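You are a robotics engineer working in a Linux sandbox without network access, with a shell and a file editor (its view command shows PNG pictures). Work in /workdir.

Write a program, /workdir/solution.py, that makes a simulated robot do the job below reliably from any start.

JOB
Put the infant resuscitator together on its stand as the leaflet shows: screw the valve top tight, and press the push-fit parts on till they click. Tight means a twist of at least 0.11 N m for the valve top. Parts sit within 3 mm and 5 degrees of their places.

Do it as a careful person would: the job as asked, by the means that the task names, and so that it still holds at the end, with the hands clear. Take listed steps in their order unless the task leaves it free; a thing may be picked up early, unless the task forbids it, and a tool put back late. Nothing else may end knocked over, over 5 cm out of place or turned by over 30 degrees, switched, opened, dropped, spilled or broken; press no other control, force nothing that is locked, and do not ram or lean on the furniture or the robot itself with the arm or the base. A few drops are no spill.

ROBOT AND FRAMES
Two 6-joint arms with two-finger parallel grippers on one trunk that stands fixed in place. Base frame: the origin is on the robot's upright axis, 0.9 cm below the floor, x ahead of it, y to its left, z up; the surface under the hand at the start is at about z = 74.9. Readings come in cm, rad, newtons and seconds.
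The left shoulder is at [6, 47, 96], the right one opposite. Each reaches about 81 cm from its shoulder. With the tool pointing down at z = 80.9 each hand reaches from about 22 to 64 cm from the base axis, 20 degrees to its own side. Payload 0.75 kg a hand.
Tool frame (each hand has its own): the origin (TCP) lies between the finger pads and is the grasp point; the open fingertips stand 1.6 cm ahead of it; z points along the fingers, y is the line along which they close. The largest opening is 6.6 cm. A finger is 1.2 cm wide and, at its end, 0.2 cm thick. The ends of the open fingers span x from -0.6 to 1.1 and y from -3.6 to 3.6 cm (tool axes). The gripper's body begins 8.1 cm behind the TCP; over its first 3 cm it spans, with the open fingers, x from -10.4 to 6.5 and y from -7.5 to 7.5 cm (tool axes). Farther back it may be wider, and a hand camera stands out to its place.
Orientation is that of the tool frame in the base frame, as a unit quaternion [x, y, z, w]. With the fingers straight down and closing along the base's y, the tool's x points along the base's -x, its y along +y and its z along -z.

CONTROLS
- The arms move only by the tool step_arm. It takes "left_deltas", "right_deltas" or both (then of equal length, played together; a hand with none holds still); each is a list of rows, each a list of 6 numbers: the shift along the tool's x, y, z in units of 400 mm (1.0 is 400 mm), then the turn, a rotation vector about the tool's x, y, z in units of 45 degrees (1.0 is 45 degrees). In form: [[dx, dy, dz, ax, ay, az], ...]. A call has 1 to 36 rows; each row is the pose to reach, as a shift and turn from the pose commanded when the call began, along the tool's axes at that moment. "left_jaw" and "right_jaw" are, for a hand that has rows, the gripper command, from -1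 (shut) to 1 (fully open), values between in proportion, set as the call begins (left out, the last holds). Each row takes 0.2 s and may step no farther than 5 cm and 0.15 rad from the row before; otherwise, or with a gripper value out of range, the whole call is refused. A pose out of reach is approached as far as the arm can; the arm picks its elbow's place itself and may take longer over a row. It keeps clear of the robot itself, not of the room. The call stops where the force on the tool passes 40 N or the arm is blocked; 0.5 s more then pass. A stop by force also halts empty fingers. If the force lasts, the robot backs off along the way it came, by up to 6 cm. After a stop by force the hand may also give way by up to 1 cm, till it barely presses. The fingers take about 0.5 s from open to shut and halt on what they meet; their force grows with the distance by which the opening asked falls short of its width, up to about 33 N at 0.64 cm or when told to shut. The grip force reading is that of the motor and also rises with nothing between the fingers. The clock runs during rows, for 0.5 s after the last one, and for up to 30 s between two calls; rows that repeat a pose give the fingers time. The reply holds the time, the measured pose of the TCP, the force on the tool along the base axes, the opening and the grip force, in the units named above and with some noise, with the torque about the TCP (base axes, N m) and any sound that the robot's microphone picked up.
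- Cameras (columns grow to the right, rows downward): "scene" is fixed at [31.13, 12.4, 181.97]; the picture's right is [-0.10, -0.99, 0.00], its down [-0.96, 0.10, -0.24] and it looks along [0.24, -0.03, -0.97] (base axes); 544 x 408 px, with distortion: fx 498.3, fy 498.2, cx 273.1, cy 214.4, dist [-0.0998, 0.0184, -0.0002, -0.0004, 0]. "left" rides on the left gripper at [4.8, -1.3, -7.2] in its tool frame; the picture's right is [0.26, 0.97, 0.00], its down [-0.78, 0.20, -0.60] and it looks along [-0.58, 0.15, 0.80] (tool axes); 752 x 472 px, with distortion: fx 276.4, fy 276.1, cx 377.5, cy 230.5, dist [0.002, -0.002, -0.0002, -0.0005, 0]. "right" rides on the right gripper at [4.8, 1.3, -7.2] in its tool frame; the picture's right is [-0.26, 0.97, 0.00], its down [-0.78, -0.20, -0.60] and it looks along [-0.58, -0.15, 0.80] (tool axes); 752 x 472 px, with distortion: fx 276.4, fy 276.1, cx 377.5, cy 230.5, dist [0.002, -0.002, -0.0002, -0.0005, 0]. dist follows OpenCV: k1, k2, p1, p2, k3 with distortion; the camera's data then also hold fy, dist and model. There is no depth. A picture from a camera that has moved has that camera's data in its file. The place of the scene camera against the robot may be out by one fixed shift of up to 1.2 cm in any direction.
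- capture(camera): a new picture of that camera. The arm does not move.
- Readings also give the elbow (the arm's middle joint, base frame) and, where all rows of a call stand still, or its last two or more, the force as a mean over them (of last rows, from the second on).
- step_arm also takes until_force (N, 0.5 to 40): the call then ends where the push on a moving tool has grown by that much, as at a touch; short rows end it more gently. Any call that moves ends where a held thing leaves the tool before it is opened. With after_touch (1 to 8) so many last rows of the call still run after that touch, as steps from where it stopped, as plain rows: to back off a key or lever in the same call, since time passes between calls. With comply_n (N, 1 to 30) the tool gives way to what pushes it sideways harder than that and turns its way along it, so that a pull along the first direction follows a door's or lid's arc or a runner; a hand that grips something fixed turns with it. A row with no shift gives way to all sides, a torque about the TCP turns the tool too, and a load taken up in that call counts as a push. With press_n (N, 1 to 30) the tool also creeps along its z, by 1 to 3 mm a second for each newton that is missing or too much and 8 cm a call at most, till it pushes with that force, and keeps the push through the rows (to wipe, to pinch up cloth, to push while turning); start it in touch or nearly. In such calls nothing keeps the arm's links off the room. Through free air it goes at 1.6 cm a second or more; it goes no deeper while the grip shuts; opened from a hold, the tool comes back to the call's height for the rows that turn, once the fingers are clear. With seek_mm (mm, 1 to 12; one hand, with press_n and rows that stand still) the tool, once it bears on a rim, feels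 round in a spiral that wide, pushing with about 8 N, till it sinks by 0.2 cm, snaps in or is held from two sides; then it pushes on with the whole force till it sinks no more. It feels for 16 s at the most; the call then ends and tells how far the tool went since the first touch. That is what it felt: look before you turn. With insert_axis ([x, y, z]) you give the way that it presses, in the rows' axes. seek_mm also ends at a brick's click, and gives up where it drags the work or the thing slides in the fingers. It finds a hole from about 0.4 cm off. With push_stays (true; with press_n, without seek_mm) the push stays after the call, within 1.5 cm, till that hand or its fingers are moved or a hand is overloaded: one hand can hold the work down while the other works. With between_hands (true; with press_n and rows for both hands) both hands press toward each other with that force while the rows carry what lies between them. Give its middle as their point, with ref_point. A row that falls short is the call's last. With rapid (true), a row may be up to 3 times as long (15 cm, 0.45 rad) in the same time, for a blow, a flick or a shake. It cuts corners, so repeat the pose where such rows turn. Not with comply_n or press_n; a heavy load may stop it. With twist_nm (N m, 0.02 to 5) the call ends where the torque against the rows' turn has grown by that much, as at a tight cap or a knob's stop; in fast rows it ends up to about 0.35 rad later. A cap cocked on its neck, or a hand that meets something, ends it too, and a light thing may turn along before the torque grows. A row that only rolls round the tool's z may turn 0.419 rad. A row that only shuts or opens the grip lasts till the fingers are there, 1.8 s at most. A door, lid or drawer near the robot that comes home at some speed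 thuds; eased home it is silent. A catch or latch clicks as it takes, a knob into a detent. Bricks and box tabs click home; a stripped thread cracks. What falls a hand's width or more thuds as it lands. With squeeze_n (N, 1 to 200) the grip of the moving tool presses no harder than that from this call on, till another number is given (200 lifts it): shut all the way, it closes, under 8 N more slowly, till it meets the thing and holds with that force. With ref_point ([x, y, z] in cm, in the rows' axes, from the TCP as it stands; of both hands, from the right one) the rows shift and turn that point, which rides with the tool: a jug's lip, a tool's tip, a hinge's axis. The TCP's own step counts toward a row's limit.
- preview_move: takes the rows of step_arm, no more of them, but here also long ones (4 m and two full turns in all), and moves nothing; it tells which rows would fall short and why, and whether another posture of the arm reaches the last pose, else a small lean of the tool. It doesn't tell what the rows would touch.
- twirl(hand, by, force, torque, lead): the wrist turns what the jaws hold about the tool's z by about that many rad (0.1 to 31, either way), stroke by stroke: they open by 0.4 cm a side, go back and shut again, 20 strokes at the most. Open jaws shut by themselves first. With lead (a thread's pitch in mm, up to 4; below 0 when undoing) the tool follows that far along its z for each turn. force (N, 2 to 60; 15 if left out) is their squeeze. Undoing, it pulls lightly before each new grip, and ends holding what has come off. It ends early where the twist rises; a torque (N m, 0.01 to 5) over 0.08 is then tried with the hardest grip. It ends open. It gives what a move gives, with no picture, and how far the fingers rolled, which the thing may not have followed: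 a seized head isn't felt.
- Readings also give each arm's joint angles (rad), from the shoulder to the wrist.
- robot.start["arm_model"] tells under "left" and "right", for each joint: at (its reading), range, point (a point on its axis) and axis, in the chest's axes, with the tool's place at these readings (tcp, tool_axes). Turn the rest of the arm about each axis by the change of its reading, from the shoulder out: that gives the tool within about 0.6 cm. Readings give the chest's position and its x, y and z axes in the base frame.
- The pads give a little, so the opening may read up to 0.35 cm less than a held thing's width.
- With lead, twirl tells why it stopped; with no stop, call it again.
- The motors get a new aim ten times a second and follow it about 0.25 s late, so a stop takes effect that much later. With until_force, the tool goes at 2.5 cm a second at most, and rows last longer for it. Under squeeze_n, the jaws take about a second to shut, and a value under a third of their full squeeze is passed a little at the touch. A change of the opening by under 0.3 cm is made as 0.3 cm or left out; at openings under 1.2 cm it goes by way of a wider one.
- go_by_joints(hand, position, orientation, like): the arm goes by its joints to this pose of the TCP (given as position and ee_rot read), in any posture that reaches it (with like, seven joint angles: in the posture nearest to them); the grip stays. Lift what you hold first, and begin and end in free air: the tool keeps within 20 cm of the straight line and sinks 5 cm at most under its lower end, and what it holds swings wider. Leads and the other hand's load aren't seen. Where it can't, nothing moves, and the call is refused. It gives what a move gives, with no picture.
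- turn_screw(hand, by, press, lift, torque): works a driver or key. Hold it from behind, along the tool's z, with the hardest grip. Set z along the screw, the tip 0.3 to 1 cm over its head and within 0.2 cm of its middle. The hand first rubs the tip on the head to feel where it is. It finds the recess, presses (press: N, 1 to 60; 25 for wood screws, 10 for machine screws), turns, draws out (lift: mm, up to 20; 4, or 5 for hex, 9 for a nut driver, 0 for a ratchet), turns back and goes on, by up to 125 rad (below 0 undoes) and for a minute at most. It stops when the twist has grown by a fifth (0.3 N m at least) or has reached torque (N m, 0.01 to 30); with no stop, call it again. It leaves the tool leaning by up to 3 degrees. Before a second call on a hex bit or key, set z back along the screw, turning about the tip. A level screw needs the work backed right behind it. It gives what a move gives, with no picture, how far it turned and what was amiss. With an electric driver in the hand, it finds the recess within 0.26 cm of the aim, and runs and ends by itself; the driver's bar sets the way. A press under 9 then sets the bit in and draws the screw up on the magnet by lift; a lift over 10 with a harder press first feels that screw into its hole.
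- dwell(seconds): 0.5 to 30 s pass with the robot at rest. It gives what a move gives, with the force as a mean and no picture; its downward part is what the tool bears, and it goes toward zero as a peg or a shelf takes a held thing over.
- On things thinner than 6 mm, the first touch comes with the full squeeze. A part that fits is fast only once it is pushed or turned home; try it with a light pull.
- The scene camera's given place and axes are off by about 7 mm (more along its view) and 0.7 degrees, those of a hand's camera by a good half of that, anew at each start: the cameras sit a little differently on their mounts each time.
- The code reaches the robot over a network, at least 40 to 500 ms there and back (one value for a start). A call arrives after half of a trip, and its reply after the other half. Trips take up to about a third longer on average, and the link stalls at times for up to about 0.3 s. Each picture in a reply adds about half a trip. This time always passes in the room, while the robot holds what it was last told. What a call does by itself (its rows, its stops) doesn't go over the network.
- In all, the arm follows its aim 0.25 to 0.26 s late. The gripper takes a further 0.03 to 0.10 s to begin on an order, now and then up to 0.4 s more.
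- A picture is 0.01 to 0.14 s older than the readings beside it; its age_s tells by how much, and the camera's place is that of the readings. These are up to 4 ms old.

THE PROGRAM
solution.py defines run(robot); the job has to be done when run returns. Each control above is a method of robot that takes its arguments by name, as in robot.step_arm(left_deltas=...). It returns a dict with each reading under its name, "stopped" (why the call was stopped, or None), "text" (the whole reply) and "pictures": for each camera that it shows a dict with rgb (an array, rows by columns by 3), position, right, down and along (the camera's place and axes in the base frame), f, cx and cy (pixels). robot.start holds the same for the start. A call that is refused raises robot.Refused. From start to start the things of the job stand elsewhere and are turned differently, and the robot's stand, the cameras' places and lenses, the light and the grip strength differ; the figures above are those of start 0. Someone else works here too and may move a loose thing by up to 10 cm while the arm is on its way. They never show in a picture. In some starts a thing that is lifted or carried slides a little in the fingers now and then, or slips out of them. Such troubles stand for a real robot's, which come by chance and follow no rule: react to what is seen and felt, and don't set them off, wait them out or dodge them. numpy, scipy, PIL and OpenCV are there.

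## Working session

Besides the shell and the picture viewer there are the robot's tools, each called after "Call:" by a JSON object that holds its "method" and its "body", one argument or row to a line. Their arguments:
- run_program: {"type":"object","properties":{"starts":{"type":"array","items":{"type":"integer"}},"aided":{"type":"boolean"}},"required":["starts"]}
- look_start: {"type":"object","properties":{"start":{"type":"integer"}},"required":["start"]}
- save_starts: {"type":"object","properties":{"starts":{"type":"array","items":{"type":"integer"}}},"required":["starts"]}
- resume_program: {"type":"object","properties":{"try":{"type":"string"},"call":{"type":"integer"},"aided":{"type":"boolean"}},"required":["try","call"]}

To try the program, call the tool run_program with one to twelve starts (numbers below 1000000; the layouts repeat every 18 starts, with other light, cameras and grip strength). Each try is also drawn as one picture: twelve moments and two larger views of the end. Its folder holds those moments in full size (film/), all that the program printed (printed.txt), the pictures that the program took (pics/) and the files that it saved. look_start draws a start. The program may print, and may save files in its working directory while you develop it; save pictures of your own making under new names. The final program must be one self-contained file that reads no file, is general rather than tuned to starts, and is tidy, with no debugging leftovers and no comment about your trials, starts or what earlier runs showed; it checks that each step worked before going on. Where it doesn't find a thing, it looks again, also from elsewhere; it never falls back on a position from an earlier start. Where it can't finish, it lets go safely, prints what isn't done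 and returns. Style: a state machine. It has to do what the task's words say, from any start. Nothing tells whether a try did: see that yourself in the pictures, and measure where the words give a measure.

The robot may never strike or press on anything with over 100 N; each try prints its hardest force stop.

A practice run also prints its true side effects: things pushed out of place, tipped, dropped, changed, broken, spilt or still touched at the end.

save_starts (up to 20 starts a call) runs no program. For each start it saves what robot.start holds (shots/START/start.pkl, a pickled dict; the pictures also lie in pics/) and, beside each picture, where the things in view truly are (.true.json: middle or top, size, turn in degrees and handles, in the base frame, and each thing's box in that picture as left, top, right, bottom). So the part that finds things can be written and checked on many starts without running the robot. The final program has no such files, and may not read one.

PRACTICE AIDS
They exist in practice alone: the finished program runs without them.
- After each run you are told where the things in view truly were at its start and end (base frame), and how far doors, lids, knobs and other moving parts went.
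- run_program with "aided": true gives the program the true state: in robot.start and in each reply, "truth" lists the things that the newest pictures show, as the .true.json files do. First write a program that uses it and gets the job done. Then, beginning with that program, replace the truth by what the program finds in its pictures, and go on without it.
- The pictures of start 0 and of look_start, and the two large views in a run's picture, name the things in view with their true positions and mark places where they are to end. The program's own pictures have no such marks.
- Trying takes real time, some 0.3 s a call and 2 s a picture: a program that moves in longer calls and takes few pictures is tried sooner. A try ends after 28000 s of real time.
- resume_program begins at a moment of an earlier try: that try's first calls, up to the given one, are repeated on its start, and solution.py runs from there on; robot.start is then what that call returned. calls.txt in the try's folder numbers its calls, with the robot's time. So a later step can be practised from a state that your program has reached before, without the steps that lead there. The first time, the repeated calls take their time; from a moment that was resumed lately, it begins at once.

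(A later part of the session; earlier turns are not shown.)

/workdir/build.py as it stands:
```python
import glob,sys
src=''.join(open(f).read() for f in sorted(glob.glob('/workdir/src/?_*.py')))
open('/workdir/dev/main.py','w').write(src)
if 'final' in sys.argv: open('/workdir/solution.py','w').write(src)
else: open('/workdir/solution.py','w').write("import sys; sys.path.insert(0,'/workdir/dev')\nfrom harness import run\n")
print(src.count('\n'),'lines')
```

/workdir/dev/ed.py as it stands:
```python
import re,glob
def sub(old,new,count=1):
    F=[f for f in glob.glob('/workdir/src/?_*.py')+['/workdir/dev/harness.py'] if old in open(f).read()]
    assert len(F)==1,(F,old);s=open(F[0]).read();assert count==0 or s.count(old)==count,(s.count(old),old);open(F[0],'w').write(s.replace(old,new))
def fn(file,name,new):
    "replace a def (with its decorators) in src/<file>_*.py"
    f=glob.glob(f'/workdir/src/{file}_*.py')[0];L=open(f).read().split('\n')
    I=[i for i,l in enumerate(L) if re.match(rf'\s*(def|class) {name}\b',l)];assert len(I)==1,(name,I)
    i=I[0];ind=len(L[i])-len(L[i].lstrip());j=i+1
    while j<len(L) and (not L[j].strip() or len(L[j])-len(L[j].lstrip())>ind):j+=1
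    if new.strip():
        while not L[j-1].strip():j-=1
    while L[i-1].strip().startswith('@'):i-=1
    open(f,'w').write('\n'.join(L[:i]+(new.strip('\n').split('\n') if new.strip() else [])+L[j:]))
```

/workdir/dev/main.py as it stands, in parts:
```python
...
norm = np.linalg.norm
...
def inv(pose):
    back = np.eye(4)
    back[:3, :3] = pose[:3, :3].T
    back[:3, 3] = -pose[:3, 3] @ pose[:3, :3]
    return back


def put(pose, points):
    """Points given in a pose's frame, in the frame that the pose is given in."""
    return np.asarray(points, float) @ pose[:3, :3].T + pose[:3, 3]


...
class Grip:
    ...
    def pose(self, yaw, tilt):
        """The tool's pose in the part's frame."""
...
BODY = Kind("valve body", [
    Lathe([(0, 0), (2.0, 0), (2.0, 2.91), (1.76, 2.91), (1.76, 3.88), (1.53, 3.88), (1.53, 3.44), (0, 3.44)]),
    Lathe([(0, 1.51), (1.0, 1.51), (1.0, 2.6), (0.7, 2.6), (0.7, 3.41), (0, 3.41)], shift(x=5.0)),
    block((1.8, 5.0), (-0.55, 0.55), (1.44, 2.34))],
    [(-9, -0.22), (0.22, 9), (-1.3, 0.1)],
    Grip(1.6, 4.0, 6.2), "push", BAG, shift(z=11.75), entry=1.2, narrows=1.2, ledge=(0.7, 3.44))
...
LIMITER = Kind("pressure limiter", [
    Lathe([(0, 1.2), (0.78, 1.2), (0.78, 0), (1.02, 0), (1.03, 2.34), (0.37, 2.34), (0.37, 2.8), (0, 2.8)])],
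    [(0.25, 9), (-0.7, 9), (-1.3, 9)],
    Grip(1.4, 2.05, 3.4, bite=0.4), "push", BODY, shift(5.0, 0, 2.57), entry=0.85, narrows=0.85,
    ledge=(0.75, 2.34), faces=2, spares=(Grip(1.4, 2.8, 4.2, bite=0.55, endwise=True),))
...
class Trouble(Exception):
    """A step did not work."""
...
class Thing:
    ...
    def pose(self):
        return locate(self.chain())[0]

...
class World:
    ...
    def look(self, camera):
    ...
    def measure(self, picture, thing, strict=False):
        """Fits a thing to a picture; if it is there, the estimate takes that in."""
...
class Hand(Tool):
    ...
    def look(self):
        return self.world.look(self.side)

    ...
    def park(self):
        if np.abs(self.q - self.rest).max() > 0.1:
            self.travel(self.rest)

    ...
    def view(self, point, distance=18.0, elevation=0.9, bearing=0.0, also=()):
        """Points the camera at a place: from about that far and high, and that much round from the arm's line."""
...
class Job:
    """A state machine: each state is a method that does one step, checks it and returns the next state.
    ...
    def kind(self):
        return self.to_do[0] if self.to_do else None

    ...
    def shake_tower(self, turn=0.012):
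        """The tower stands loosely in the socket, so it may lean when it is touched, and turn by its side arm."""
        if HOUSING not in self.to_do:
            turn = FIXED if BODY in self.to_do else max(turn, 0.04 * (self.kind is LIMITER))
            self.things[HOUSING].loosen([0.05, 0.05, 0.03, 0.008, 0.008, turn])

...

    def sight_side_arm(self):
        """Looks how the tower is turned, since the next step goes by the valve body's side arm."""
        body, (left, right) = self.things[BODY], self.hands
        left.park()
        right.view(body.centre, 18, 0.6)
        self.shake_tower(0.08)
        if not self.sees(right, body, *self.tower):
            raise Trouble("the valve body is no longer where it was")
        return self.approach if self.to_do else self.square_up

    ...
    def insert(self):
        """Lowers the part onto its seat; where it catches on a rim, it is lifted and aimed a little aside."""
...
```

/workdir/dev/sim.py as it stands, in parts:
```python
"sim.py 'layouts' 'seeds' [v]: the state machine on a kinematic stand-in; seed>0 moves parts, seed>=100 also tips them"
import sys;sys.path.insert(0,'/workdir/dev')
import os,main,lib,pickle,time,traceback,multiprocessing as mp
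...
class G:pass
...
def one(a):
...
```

```bash
cd /workdir; sed -n 1,400p src/f_world.py
```

```text
# ---------------------------------------------------------------------------------------------
# The robot's picture of its surroundings
# ---------------------------------------------------------------------------------------------

FIXED = 1e-3
GRIPPER_BODY = [block((-2.7, 2.7), (-7.5, 7.5), (-12.5, -8.5), 0.2), block((-12, -3), (-2.6, 2.6), (-15, -10), 0.2),
                block((-3, 3), (-3.5, 3.5), (-22, -12.5), 0.2)]
UPPER_ARM, FOREARM = [block((-8, 3), (-4, 4), (0, 33))], [block((-3, 32), (-4, 4), (-3.5, 3.5))]
AROUND = unit([v for v in itertools.product((-1, 0, 1), repeat=3) if any(v)])


@functools.lru_cache(64)
def fingers(gap, margin):
    return [finger_piece(FINGER[a:b], gap, side, margin) for side in (-1, 1) for a, b in ((0, 2), (1, 5), (4, 6))]


class Fingertip(Hull):
    """The end of a finger; only its silhouette short of the cut is a true edge."""

    def edges(self, eye, step):
        points, ways, rim = super().edges(eye, step)
        keep = rim & (points[:, 2] > FINGER[1][0] + 0.1)
        return points[keep], ways[keep], rim[keep]


class World:
    """The table, the things on it and the hands, as far as the pictures have shown them."""

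    def __init__(self, link):
        self.link, self.estimate = link, Estimate()
        self.hands = [Hand(self, arm) for arm in link.arms]
        pictures = link.reply["pictures"]
        self.cameras = {"scene": Thing(self.estimate, None, None, camera_pose(pictures["scene"]), [1.0] * 3 + [0.01] * 3)}
        for hand in self.hands:
            mount = inv(hand.arm.fk(hand.arm.q)) @ camera_pose(pictures[hand.side])
            self.cameras[hand.side] = Thing(self.estimate, None, hand, mount, [0.35, 0.3, 0.45] + [0.004] * 3)
        self.whites = {name: white_of(pictures[name]["rgb"]) for name in self.cameras}
        self.table = Thing(self.estimate, None, None, shift(z=74.0), [FIXED, FIXED, 1.2, 5e-4, 5e-4, 1e-4])
        self.things, self.furniture = {}, []
        self.false_leads = collections.defaultdict(list)     # where a close look did not bear a kind out
        self.edge = np.eye(4)   # a frame on the table's front edge, with x pointing inward
        self.whim = 0           # how much chance has a say in plans, so that one that failed is not just repeated
        self.dice = np.random.default_rng(0)

    @property
    def everything(self):
        return [*self.things.values(), *self.furniture]

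    def near(self, point, distance, *but):
        return [thing for thing in self.things.values() if thing not in but and norm(thing.centre - point) < distance]

    def inland(self, spots):
        """How far places are from the table's front edge."""
        return (spots[..., :2] - self.edge[:2, 3]) @ self.edge[:2, 0]

    def floor(self, spots):
        """The height of the table, a tray or the stand's plate at these places."""
        height = np.zeros(np.shape(spots)[:-1])
        for thing in self.everything:
            if thing.kind in (TRAY, STAND):
                *half, top = thing.kind.solids[thing.kind is STAND].corners.max(0)
                on_it = (np.abs((spots[..., :2] - thing.pose[:2, 3]) @ thing.pose[:2, :2]) < half).all(-1)
                height = np.where(on_it, top, height)
        return self.table.pose[2, 3] + height

    def footprints(self, hand):
        """Points of the table that are taken up by the trays' sides and all things but what this hand holds."""
        return np.vstack([put(thing.pose, np.vstack(thing.kind.skins[thing.kind is TRAY:]))[:, :2]
                          for thing in self.everything if thing.parent is not hand])

    def free_spots(self, hand, room):
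        """Places to set something down with that much room round it, the handiest first."""
        spots = np.stack(grid(np.arange(20.0, 70, 3), np.arange(-60.0, 61, 3)), 1)
        spots = np.c_[spots, self.floor(spots)]
        free = np.minimum(cKDTree(self.footprints(hand)).query(spots[:, :2])[0], self.inland(spots) - 4)
        cost = (np.abs(norm((spots - hand.arm.shoulder)[:, :2], axis=1) - 52) + 0.2 * norm(spots - hand.pose[:3, 3], axis=1)
                + 10 * (room - free).clip(0) - 10 * (spots[:, 2] - self.table.pose[2, 3]))
        return spots[cost.argsort()]

    def look(self, camera):
        self.estimate.tidy()
        for hand in self.hands:
            hand.renew_play()
        picture = Picture(self.link.picture(camera), self.cameras[camera], self.whites[camera])
        for hand in self.hands:
            links = np.linalg.inv(hand.arm.links(hand.q)) @ picture.pose
            if hand.side == camera:
                picture.arms.append((fingers(hand.arm.gap, 0.09), links[6]))
            else:
                picture.arms += [(fingers(hand.arm.gap, 0.2) + GRIPPER_BODY, links[6]),
                                 (UPPER_ARM, links[1]), (FOREARM, links[2])]
        return picture

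    def screens(self, picture, but=None):
        """All that may hide a thing in this picture."""
        eye = picture.pose
        return picture.arms + [(thing.kind.solids, inv(thing.pose) @ eye) for thing in self.everything
                               if thing is not but and thing.kind is not TRAY]

    def expect(self, picture, thing):
        """A thing's pose in a picture's camera frame, and the covariance of that."""
        pose, rates = self.estimate.relative(picture.chain, thing.chain())
        return pose, rates @ self.estimate.covariance @ rates.T + np.diag([0.03 ** 2] * 3 + [0.002 ** 2] * 3)

    def measure(self, picture, thing, strict=False):
        """Fits a thing to a picture; if it is there, the estimate takes that in."""
        shape = thing.kind
        if thing.parent in self.hands and shape.grip.give > 0.2:
            arm = thing.parent.arm
            shape = shape.squashed(thing.pose_on(thing.parent)[1, :3], arm.gap + 0.003 * arm.grip_force)
        (pose, doubt), screens = self.expect(picture, thing), self.screens(picture, thing)
        fit = track(picture, shape, pose, doubt, screens)
        may_have_turned = shape is BODY and thing.parent is self.things.get(BAG)
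        if may_have_turned and fit.share > 0.2 and fit.quality < 0.55:
            turned = track(picture, shape, pose, doubt + np.diag([0, 0, 0, 0, 0, 0.2 ** 2]), screens)
            if turned.quality > max(fit.quality + 0.2, 0.6) and turned.share > 0.2:
                thing.loosen([0.02, 0.02, 0.02, 0.005, 0.005, 0.2])
                fit = turned
        if fit.quality > 0.58 and fit.share > 0.7 if strict else fit.seen:
            self.estimate.add(as_sighting(fit, picture, shape, thing.chain()))
        return fit

    def measure_above(self, picture, part):
        """Looks for a part that may have stuck on the way down to its seat; tells if it is there."""
        pose, doubt = self.expect(picture, part)
        screens = self.screens(picture, part)
        quality, rise = max((track(picture, part.kind, pose @ shift(z=rise), doubt, screens).quality, rise)
                            for rise in np.arange(0.5, part.kind.entry + 0.7, 0.5))
        if quality > 0.55:
            part.settle(part.parent, part.pose_on(part.parent) @ shift(z=rise), [0.2, 0.2, 0.3, 0.1, 0.1, 0.1])
        return quality > 0.55 and self.measure(picture, part).seen

    def mind_knob(self, picture, part):
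        """The limiter's ends have much the same edges, so the knob's colour decides; tells if they were mixed up."""
        if part.kind is not LIMITER:
            return False
        pose, screens = inv(picture.pose) @ part.pose, self.screens(picture, part)
        votes = []
        for this, that in itertools.permutations([pose, pose @ END_FOR_END]):
            points = put(this, LIMITER_KNOB)
            stands_out = picture.shows(points, screens) & picture.shows(3 * points, [(LIMITER.solids, inv(that))])
            votes.append(np.mean(stands_out * (likeness(picture.tints(picture.pixels(points)[None]), LIMITER.colour) - 0.5)))
        mixed_up = votes[1] > votes[0] + 0.1
        if mixed_up:
            part.settle(part.parent, part.pose_on(part.parent) @ END_FOR_END, [0.1, 0.1, 0.1, 0.05, 0.05, FIXED])
        dbg('knob', *votes)
        return mixed_up

    def measure_fingers(self, picture, hand):
        """Finds how a hand's camera sits, from the open fingers in its picture."""
        tips = Kind("fingers", [Fingertip(finger_piece(FINGER[:2], hand.arm.gap, side).corners) for side in (-1, 1)])
        expected, doubt = self.expect(picture, hand)
        outline = Outline(picture, tips, expected, spacing=6.0)
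        shifts = np.stack(grid(*[np.arange(-1.3, 1.31, 0.1)] * 3), 1)
        pixels = picture.pixels(put(expected, outline.points + shifts[:, None]))
        light, dark = (np.log(picture.colours(pixels + k * outline.normals).mean(2).clip(0) + 20) for k in (3, -3))
        start = expected @ shift(*shifts[np.sqrt(np.abs(light - dark)).mean(1).argmax()])
        fit = snap(picture, tips, start, expected, doubt, (), (4.0, 2.5, 1.5, 1.0, 0.7))
        if fit.quality > 0.7:
            self.estimate.add(as_sighting(fit, picture, tips, hand.chain()))
        return fit.quality > 0.7

    def let_fall(self, part):
        """Notes that a part which was let go just above the ground now rests on it."""
        rests, spot = np.concatenate(part.kind.rests), part.centre
        axes = slice(2 if part.kind.round else 0, 3)
        nearest = rests[(rests * part.pose)[:, :3, axes].sum((1, 2)).argmax()]
        self.note(part.kind, shift(*spot[:2], self.floor(spot)) @ nearest, 0.5)

    def note(self, kind, pose, spread):
        """Notes that a thing rests on the table or in a tray, about so near this pose in the base frame."""
        upright = abs(pose[2, 2]) > 0.99
        spread = [spread, spread, 0.03 if upright else 0.1, 0.002, 0.002, FIXED if kind.round and upright else 0.15]
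        pose = inv(self.table.pose) @ pose
        if kind in (TRAY, LEAFLET):
            self.furniture.append(Thing(self.estimate, kind, self.table, pose, spread))
            return self.furniture[-1]
        return self.place(kind, self.table, pose, spread)

    def place(self, kind, parent, pose, spread):
        if kind in self.things:
            self.things[kind].settle(parent, pose, spread)
        else:
            self.things[kind] = Thing(self.estimate, kind, parent, pose, spread)
        return self.things[kind]

    def forget(self, *kinds):
        for thing in self.everything:
            if thing.kind in kinds:
                del self.estimate.current[thing]
                self.things.pop(thing.kind, None)
        self.furniture = [thing for thing in self.furniture if thing.kind not in kinds]


class Space:
    """What one hand has to keep clear of at this moment."""

    def __init__(self, hand, ignore=(), also=(), bare=None):
        world = hand.world
        self.hand, self.world = hand, world
        things = [thing for thing in world.everything if thing not in ignore]
        self.load = [put(thing.pose_on(hand), thing.kind.skin[::9]) for thing in things if thing.parent is hand]
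        cloud = [put(thing.pose, thing.kind.skin) for thing in things if thing.parent is not hand]
        cloud += [put(bare.pose, skin) for skin in bare.kind.skins[1:]] if bare else []
        for q, gap in [(hand.other.q, hand.other.arm.gap), *also]:
            centres, radii = hand.other.balls(q, gap)
            cloud.append((centres[:, None] + 1.45 * radii[:, None, None] * AROUND).reshape(-1, 3))
        self.cloud = cKDTree(np.vstack(cloud))

    def clearance(self, q, gap):
        centres, radii = self.hand.balls(q, gap, self.load)
        from_things = self.cloud.query(centres, distance_upper_bound=8)[0]
        from_trunk = np.maximum(centres[..., 0] - 17, centres[..., 2] - 85)
        return (np.minimum(np.minimum(from_things, from_trunk), centres[..., 2] - self.world.floor(centres)) - radii).min(-1)

    def cost(self, q, gap):
        """How awkward postures are; infinite for those out of reach or in collision."""
        room = self.hand.room(q)
        able = room.min(-1) > 0
        clear = np.full(able.shape, -1.0)
        clear[able] = self.clearance(q[able], gap)
        cost = (np.exp(-room.clip(0) / 0.25).sum(-1) + np.exp(-np.abs(q[..., 4]) / 0.25) + np.exp(-clear.clip(0) / 0.5)
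                + 0.15 * np.abs(np.sin(q[..., 3])) + 0.03 * np.abs(q[..., 5]) + 0.05 * np.abs(q[..., 3]))
        return np.where(clear > 0, cost, np.inf)

    def postures(self, poses, gap, *on_the_way):
        """For each tool pose the better posture and its cost: the worst of it and of the poses on the way to it."""
        best, least = 0.0, np.full(len(poses), np.inf)
        for wrist in ([0, 0, 0, 0, 900, 0], [0, 0, 0, 0, -900, 0]):
            q = self.hand.arm.ik(poses, np.array(wrist))
            cost = np.where(np.abs(q[:, 3]) < 2.0, 0.0, np.inf)
            for others in (poses, *on_the_way):
                left = np.isfinite(cost)
                there = self.hand.arm.ik(others[left], q[left])
                swing = np.abs(there - q[left]).max(1)
                cost[left] = np.maximum(cost[left], self.cost(there, gap) + swing ** 2)
            best, least = np.where((cost < least)[:, None], q, best), np.minimum(cost, least)
        return best, least - 0.1 * self.world.whim * self.world.dice.gumbel(size=len(least))

    def from_above(self, poses, gap, rise):
        return self.postures(poses, gap, raised(poses, rise), raised(poses, rise / 2.5))


class Hand(Tool):
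    """Moves a tool to true poses, clear of what is known to be around."""

    def __init__(self, world, arm):
        super().__init__(world.estimate, arm)
        self.world, self.side = world, arm.side
        self.outward = 1 if arm.side == "left" else -1
        self.rest = np.array([0.0, -0.35, 1.95, 0.0, 1.3, 0.0])

    @property
    def other(self):
        return next(hand for hand in self.world.hands if hand is not self)

    def look(self):
        return self.world.look(self.side)

    def room(self, q):
        """How far each joint is from the end of its range."""
        return np.minimum(q - self.offsets.value - self.arm.low, self.arm.high - q + self.offsets.value)

    def balls(self, q, gap, load=()):
        """Centres and radii of balls that cover the forearm, the gripper and its load, with a margin."""
        cuts = np.array(FINGER)[::-1]
        balls = [(x, y, -10.4, 3.0) for x in (-1, 1) for y in (-6, -3, 0, 3, 6)]
        balls += [(-5, 0, -12.5, 3.5), (-8.5, 0, -12.3, 4.6), (5.3, -1.4 * self.outward, -7.8, 2.2)]
        balls += [(0, 0, z, 4.8) for z in (-14, -17, -20)]
        for z in (1.35, 0.7, -0.2, -1.3, -2.7, -4.6, -6.8):
            x0, x1, inner, _, outer = (np.interp(z, cuts[:, 0], column) for column in cuts.T[1:])
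            r = max((outer - inner) / 2, 0.22)
            balls += [(x, side * (gap + inner + outer) / 2, z, r + 0.08 * (1.6 - z))
                      for x in np.linspace(x0 + r, x1 - r, 3) for side in (-1, 1)]
        balls = np.array(balls + [(*point, 0.4) for points in load for point in points])
        links = self.arm.links(q)
        forearm = np.outer(np.linspace(0, 25, 6), [1, 0, 0])
        centres = [points @ np.swapaxes(link[..., :3, :3], -1, -2) + link[..., None, :3, 3]
                   for points, link in ((balls[:, :3], links[6]), (forearm, links[2]))]
        return np.concatenate(centres, -2), np.r_[balls[:, 3], np.full(len(forearm), 5.5)]

    def ways(self, start, goal, detours):
        """Ways between two postures, the shortest first: straight, over the top, and by some random detours."""
        ends = []
        for q in (start, goal):
            inward = -spin(Z, q[0])[:3, 0]
            vias = [self.arm.ik(shift(*up * UP + back * inward) @ self.arm.fk(q), q)
                    for up, back in ((5, 2), (12, 6), (3, 12), (22, 14))]
            vias += list(q + self.world.dice.normal(0, 7 / LEVERS, (detours, 6)))
            ends.append([[]] + [[via] for via in vias if self.room(via).min() > 0])
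        folded = [np.r_[q[0], self.rest[1:]] for q in (start, goal)]
        ways = [np.array([start, *a, *middle, *b, goal]) for a in ends[0] for b in ends[1] for middle in ([], folded)]
        return sorted(ways, key=lambda way: (np.abs(np.diff(way, axis=0)) @ LEVERS).sum())

    def travel(self, goal, jaw=None):
        """Goes to a posture by the shortest way that is clear."""
        space = Space(self)
        gaps = {self.arm.gap, self.arm.gap if jaw is None else jaw}
        for wanted, detours in ((1.5, 0), (0.8, 0), (0.8, 15), (0.3, 15)):
            for way in self.ways(self.q, goal, detours):
                along = np.r_[0, (np.abs(np.diff(way, axis=0)) @ LEVERS).cumsum()]
                at = np.linspace(0, along[-1], int(along[-1] / 2) + 2)
                path = np.stack([np.interp(at, along, joint) for joint in way.T], 1)
                clear = np.min([space.clearance(path, gap) for gap in gaps], 0)
                needed = np.minimum(np.minimum(clear[0] + 0.03 * at, clear[-1] + 0.03 * at[::-1]) - 0.15, wanted)
                if (clear >= needed).all():
                    dbg('way', wanted, detours) if wanted < 1 else 0
                    return self.arm.follow([self.as_read(q) for q in way[1:]], jaw=jaw)
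        raise Trouble(f"no clear way for the {self.side} arm")

    def park(self):
        if np.abs(self.q - self.rest).max() > 0.1:
            self.travel(self.rest)

    def line(self, pose, pace=0.3, **options):
        """Goes straight to a pose."""
        q, start = self.q, self.pose
        step = between(start, pose)
        path = []
        for share in np.linspace(0, 1, int(norm(step * np.repeat([0.7, 10], 3))) + 2)[1:]:
            q = self.arm.ik(start @ change(share * step), q)
            if (self.room(q) < -np.array([0.04, 0.04, 0.12, 0.04, 0.04, 0.04])).any():
                raise Trouble(f"out of the {self.side} arm's reach")
            path.append(self.as_read(q))
        self.arm.follow(path, pace, **options)

    def withdraw(self):
        """Draws the open fingers off what they are round, by the easiest way that does not brush it."""
        angle = np.radians(np.arange(-90, 91, 15))
        far = np.array([[1.5], [3.0], [4.5]])
        poses = self.pose @ shift(far * np.sin(angle), 0, -far * np.cos(angle))
        q = self.arm.ik(poses, self.q)
        room = self.room(q).min(-1)
        cost = np.exp(-room / 0.05) + np.exp(-Space(self).clearance(q, self.arm.gap) / 0.3) + ((q - self.q) ** 2).max(-1)
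        self.line(poses[-1, (cost.sum(0) + 0.5 * angle ** 2 - 0.15 * poses[-1, :, 2, 3]).argmin()])

    def correct(self, pose, point=TIP, tolerance=0.08, free=True):
        """Brings a point of the tool right above or below its place in a pose, mostly by the wrist."""
        ease, behind = np.array([0.7, 0.3, 0.6, 4.0, 4.0, 0.0]), np.zeros(6)
        for _ in range(4):
            at = put(self.pose, point)
            miss = (put(pose, point) - at)[:2]
            if norm(miss) < tolerance:
                break
            rates = self.arm.rates(self.q, at)[:2] * ease
            q = self.arm.q + ease * (rates.T @ np.linalg.solve(rates @ rates.T + 50 * np.eye(2), miss))
            self.arm.follow([q + behind], 0.15, free)
            behind += 0.0 if free else 0.3 * (q - self.arm.q)

    def above(self, pose, point=TIP):
        """How far a point of the tool is above its place in a pose."""
        return put(self.pose, point)[2] - put(pose, point)[2]

    def arrive(self, pose, point=TIP):
        """Goes to a pose close by, in as many steps as it takes; tells if a point of the tool has got there."""
        for count, short in enumerate((0.1, 0, 0, 0, 0)):
            self.line(shift(z=short) @ pose, 0.15)
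            if self.above(pose, point) < 0.4:
                self.correct(pose, point)
            elif count >= 2:
                break
            if abs(self.above(pose, point)) < 0.14:
                break
        return abs(self.above(pose, point)) < 0.35

    def press(self, pose, point, most):
        """Pushes down toward a pose, ever harder, until something clicks."""
        clicks = self.arm.link.clicks
        for force in [4, *np.arange(4, most, 3), most]:
            above = self.above(pose, point)
            if self.arm.link.clicks > clicks or above < -0.6:
                break
            if self.arm.drive([self.bearing(shift(z=above) @ pose, -force * UP, point)] * 3):
                break
        dbg('press', force, put(self.pose, point) - put(pose, point), self.arm.link.reply[self.side + '_ft_force'])

    def bearing(self, pose, force, point=TIP):
        """Where to aim the motors so that the tool stands at a pose and pushes with a force at a point of it."""
        q = self.as_read(self.arm.ik(pose, self.q))
        load = force @ self.arm.rates(q, put(self.arm.fk(q), point))[:3]
        return q + self.arm.sag(q) + self.arm.urge * self.arm.friction + load / STIFFNESS

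    def relax(self):
        """Stops pushing, without moving."""
        self.arm.urge = np.zeros(6)
        self.arm.glide(self.bearing(self.pose, -1.5 * UP))

    def get_clear(self):
        """Lets go of whatever is between the fingers and goes to rest."""
        if Space(self).clearance(self.q, self.arm.gap) < 2:
            self.arm.set_jaw(min(self.arm.gap + 1.5, OPEN))
            self.withdraw()
        self.park()

    def broadside(self, point, way):
        """How far round from the arm's line something at this place that points this way is seen from the side."""
        return wrap(2 * (azimuth(way) - azimuth(point - self.arm.shoulder)) + np.pi) / 2
```

```bash
cd /workdir/dev; cat > /tmp/p.py <<'E'
import sys
sys.argv=['sim.py']
sys.path.insert(0,'/workdir/dev')
import sim,main
from main import *
def sees(s,hand,thing,*o):
    pic=hand.look();f=s.world.measure(pic,thing)
    if sim.G.state=='sight_side_arm':
        e=put(inv(thing.pose),pic.pose[:3,3]);print('  ',s.kind and s.kind.name,'eye',e.round(1),'elev %.0f'%np.degrees(np.arctan2(e[2],norm(e[:2]))),'az %.0f'%np.degrees(np.arctan2(e[1],e[0])),'share %.2f'%f.share,f.seen)
    return f.seen
Job.sees=sees
import multiprocessing as mp
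def go(a):
    print(sim.one((a,0))[:2],flush=True)
for a in eval(__import__('os').environ['L']):go(a)
E
(L='[5,0]' OMP_NUM_THREADS=1 OPENBLAS_NUM_THREADS=1 python /tmp/p.py > /tmp/o1 2>&1 &) ; L='[13,1]' OMP_NUM_THREADS=1 OPENBLAS_NUM_THREADS=1 python /tmp/p.py; sleep 10; cat /tmp/o1; sed -n 1,255p ../src/e_vision.py | grep -n "class Fit" -A14
```

```text
Traceback (most recent call last):
  File "/tmp/p.py", line 15, in <module>
    for a in eval(__import__('os').environ['L']):go(a)
                                                 ~~^^^
  File "/tmp/p.py", line 14, in go
    print(sim.one((a,0))[:2],flush=True)
    ~~~~~^^^^^^^^^^^^^^^^^^^^^^^^^^^^^^^
TypeError: <lambda>() got an unexpected keyword argument 'flush'
171:class Fit:
172-    """A pose in the camera's frame, the share of its edges that were found, and the equations they give."""
173-    pose: np.ndarray
174-    quality: float = 0.0
175-    share: float = 0.0
176-    info: np.ndarray = None
177-    pull: np.ndarray = None
178-
179-    @property
180-    def seen(self):
181-        return self.quality > 0.38
182-
183-
184-def swung(picture, kind, pose, pixels):
185-    """The pose, swung round the camera so that the thing shows so many pixels farther on."""Traceback (most recent call last):
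  File "/tmp/p.py", line 15, in <module>
    for a in eval(__import__('os').environ['L']):go(a)
                                                 ~~^^^
  File "/tmp/p.py", line 14, in go
    print(sim.one((a,0))[:2],flush=True)
    ~~~~~^^^^^^^^^^^^^^^^^^^^^^^^^^^^^^^
TypeError: <lambda>() got an unexpected keyword argument 'flush'
```

```bash
cd /workdir/dev; sed -i 's/^from main import \*/from main import *\nfrom builtins import print/' /tmp/p.py
(L='[5,0]' OMP_NUM_THREADS=1 OPENBLAS_NUM_THREADS=1 python /tmp/p.py > /tmp/o1 2>&1 &) ; L='[13,1]' OMP_NUM_THREADS=1 OPENBLAS_NUM_THREADS=1 python /tmp/p.py; sleep 10; cat /tmp/o1
```

```text
   exhaust diverter eye [14.9 -1.4 12. ] elev 39 az -5 share 0.42 True
   pressure limiter eye [14.9 -1.4 12. ] elev 39 az -5 share 0.42 True
   None eye [14.9 -1.4 12. ] elev 39 az -5 share 0.14 False
   None eye [14.9 -1.4 12. ] elev 39 az -5 share 0.14 False
((13, 0), ['[sight_side_arm: the valve body is no longer where it was]', '[sight_side_arm: the valve body is no longer where it was]'])
   exhaust diverter eye [  9.9 -11.2  12. ] elev 39 az -49 share 0.44 True
   pressure limiter eye [  9.9 -11.2  12. ] elev 39 az -49 share 0.44 True
   None eye [  9.9 -11.2  12. ] elev 39 az -49 share 0.27 True
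   None eye [  9.9 -11.2  12. ] elev 39 az -49 share 0.27 True
((1, 0), ['pd:body'])
   exhaust diverter eye [14.9 -1.  12. ] elev 39 az -4 share 0.42 True
   pressure limiter eye [14.9 -1.  12. ] elev 39 az -4 share 0.42 True
   None eye [14.9 -1.  12. ] elev 39 az -4 share 0.15 False
   None eye [16.2 -0.8  9.7] elev 31 az -3 share 0.20 True
   None eye [15.3 -5.6  9.7] elev 31 az -20 share 0.23 True
((5, 0), ['[sight_side_arm: the valve body is no longer where it was]'])
   exhaust diverter eye [13.9 -5.4 12. ] elev 39 az -21 share 0.43 True
   pressure limiter eye [13.9 -5.4 12. ] elev 39 az -21 share 0.43 True
   None eye [13.9 -5.4 12. ] elev 39 az -21 share 0.21 True
   None eye [13.9 -5.4 12. ] elev 39 az -21 share 0.21 True
((0, 0), ['way(0.8, 0):hold_body', 'pd:rter'])
```

```bash
cd /workdir/dev; cat > /tmp/e5.py <<'E'
import sys;sys.path.insert(0,'/workdir/dev')
from ed import *
sub('''        body, (left, right) = self.things[BODY], self.hands
        left.park()
        right.view(body.centre, 18, 0.6)
        self.shake_tower(0.08)
        if not self.sees(right, body, *self.tower):
            raise Trouble("the valve body is no longer where it was")
''','''        left, right = self.hands
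        left.park()
        right.view(self.things[BODY].centre, 18, 0.5)
        self.shake_tower(0.08)
        picture = right.look()
        if not {thing.kind for thing in self.tower if self.world.measure(picture, thing).seen} & {BODY, LIMITER}:
            raise Trouble("the valve body is no longer where it was")
''')
E
python /tmp/e5.py; cd ..; python build.py; cat solution.py; cat dev/cfg.py; cd dev; L='[13]' OMP_NUM_THREADS=1 OPENBLAS_NUM_THREADS=1 python /tmp/p.py; df -h /workdir | tail -1; du -sh ../runs
```

```text
2378 lines
import sys; sys.path.insert(0,'/workdir/dev')
from harness import run
from harness import *
RESUME=None
def stop(job,name): return name=='recover' and job.tries['recover',len(job.to_do)]>3
((13, 0), [])
/dev/vda        252G   21G   61G  26% /
18G	../runs
```

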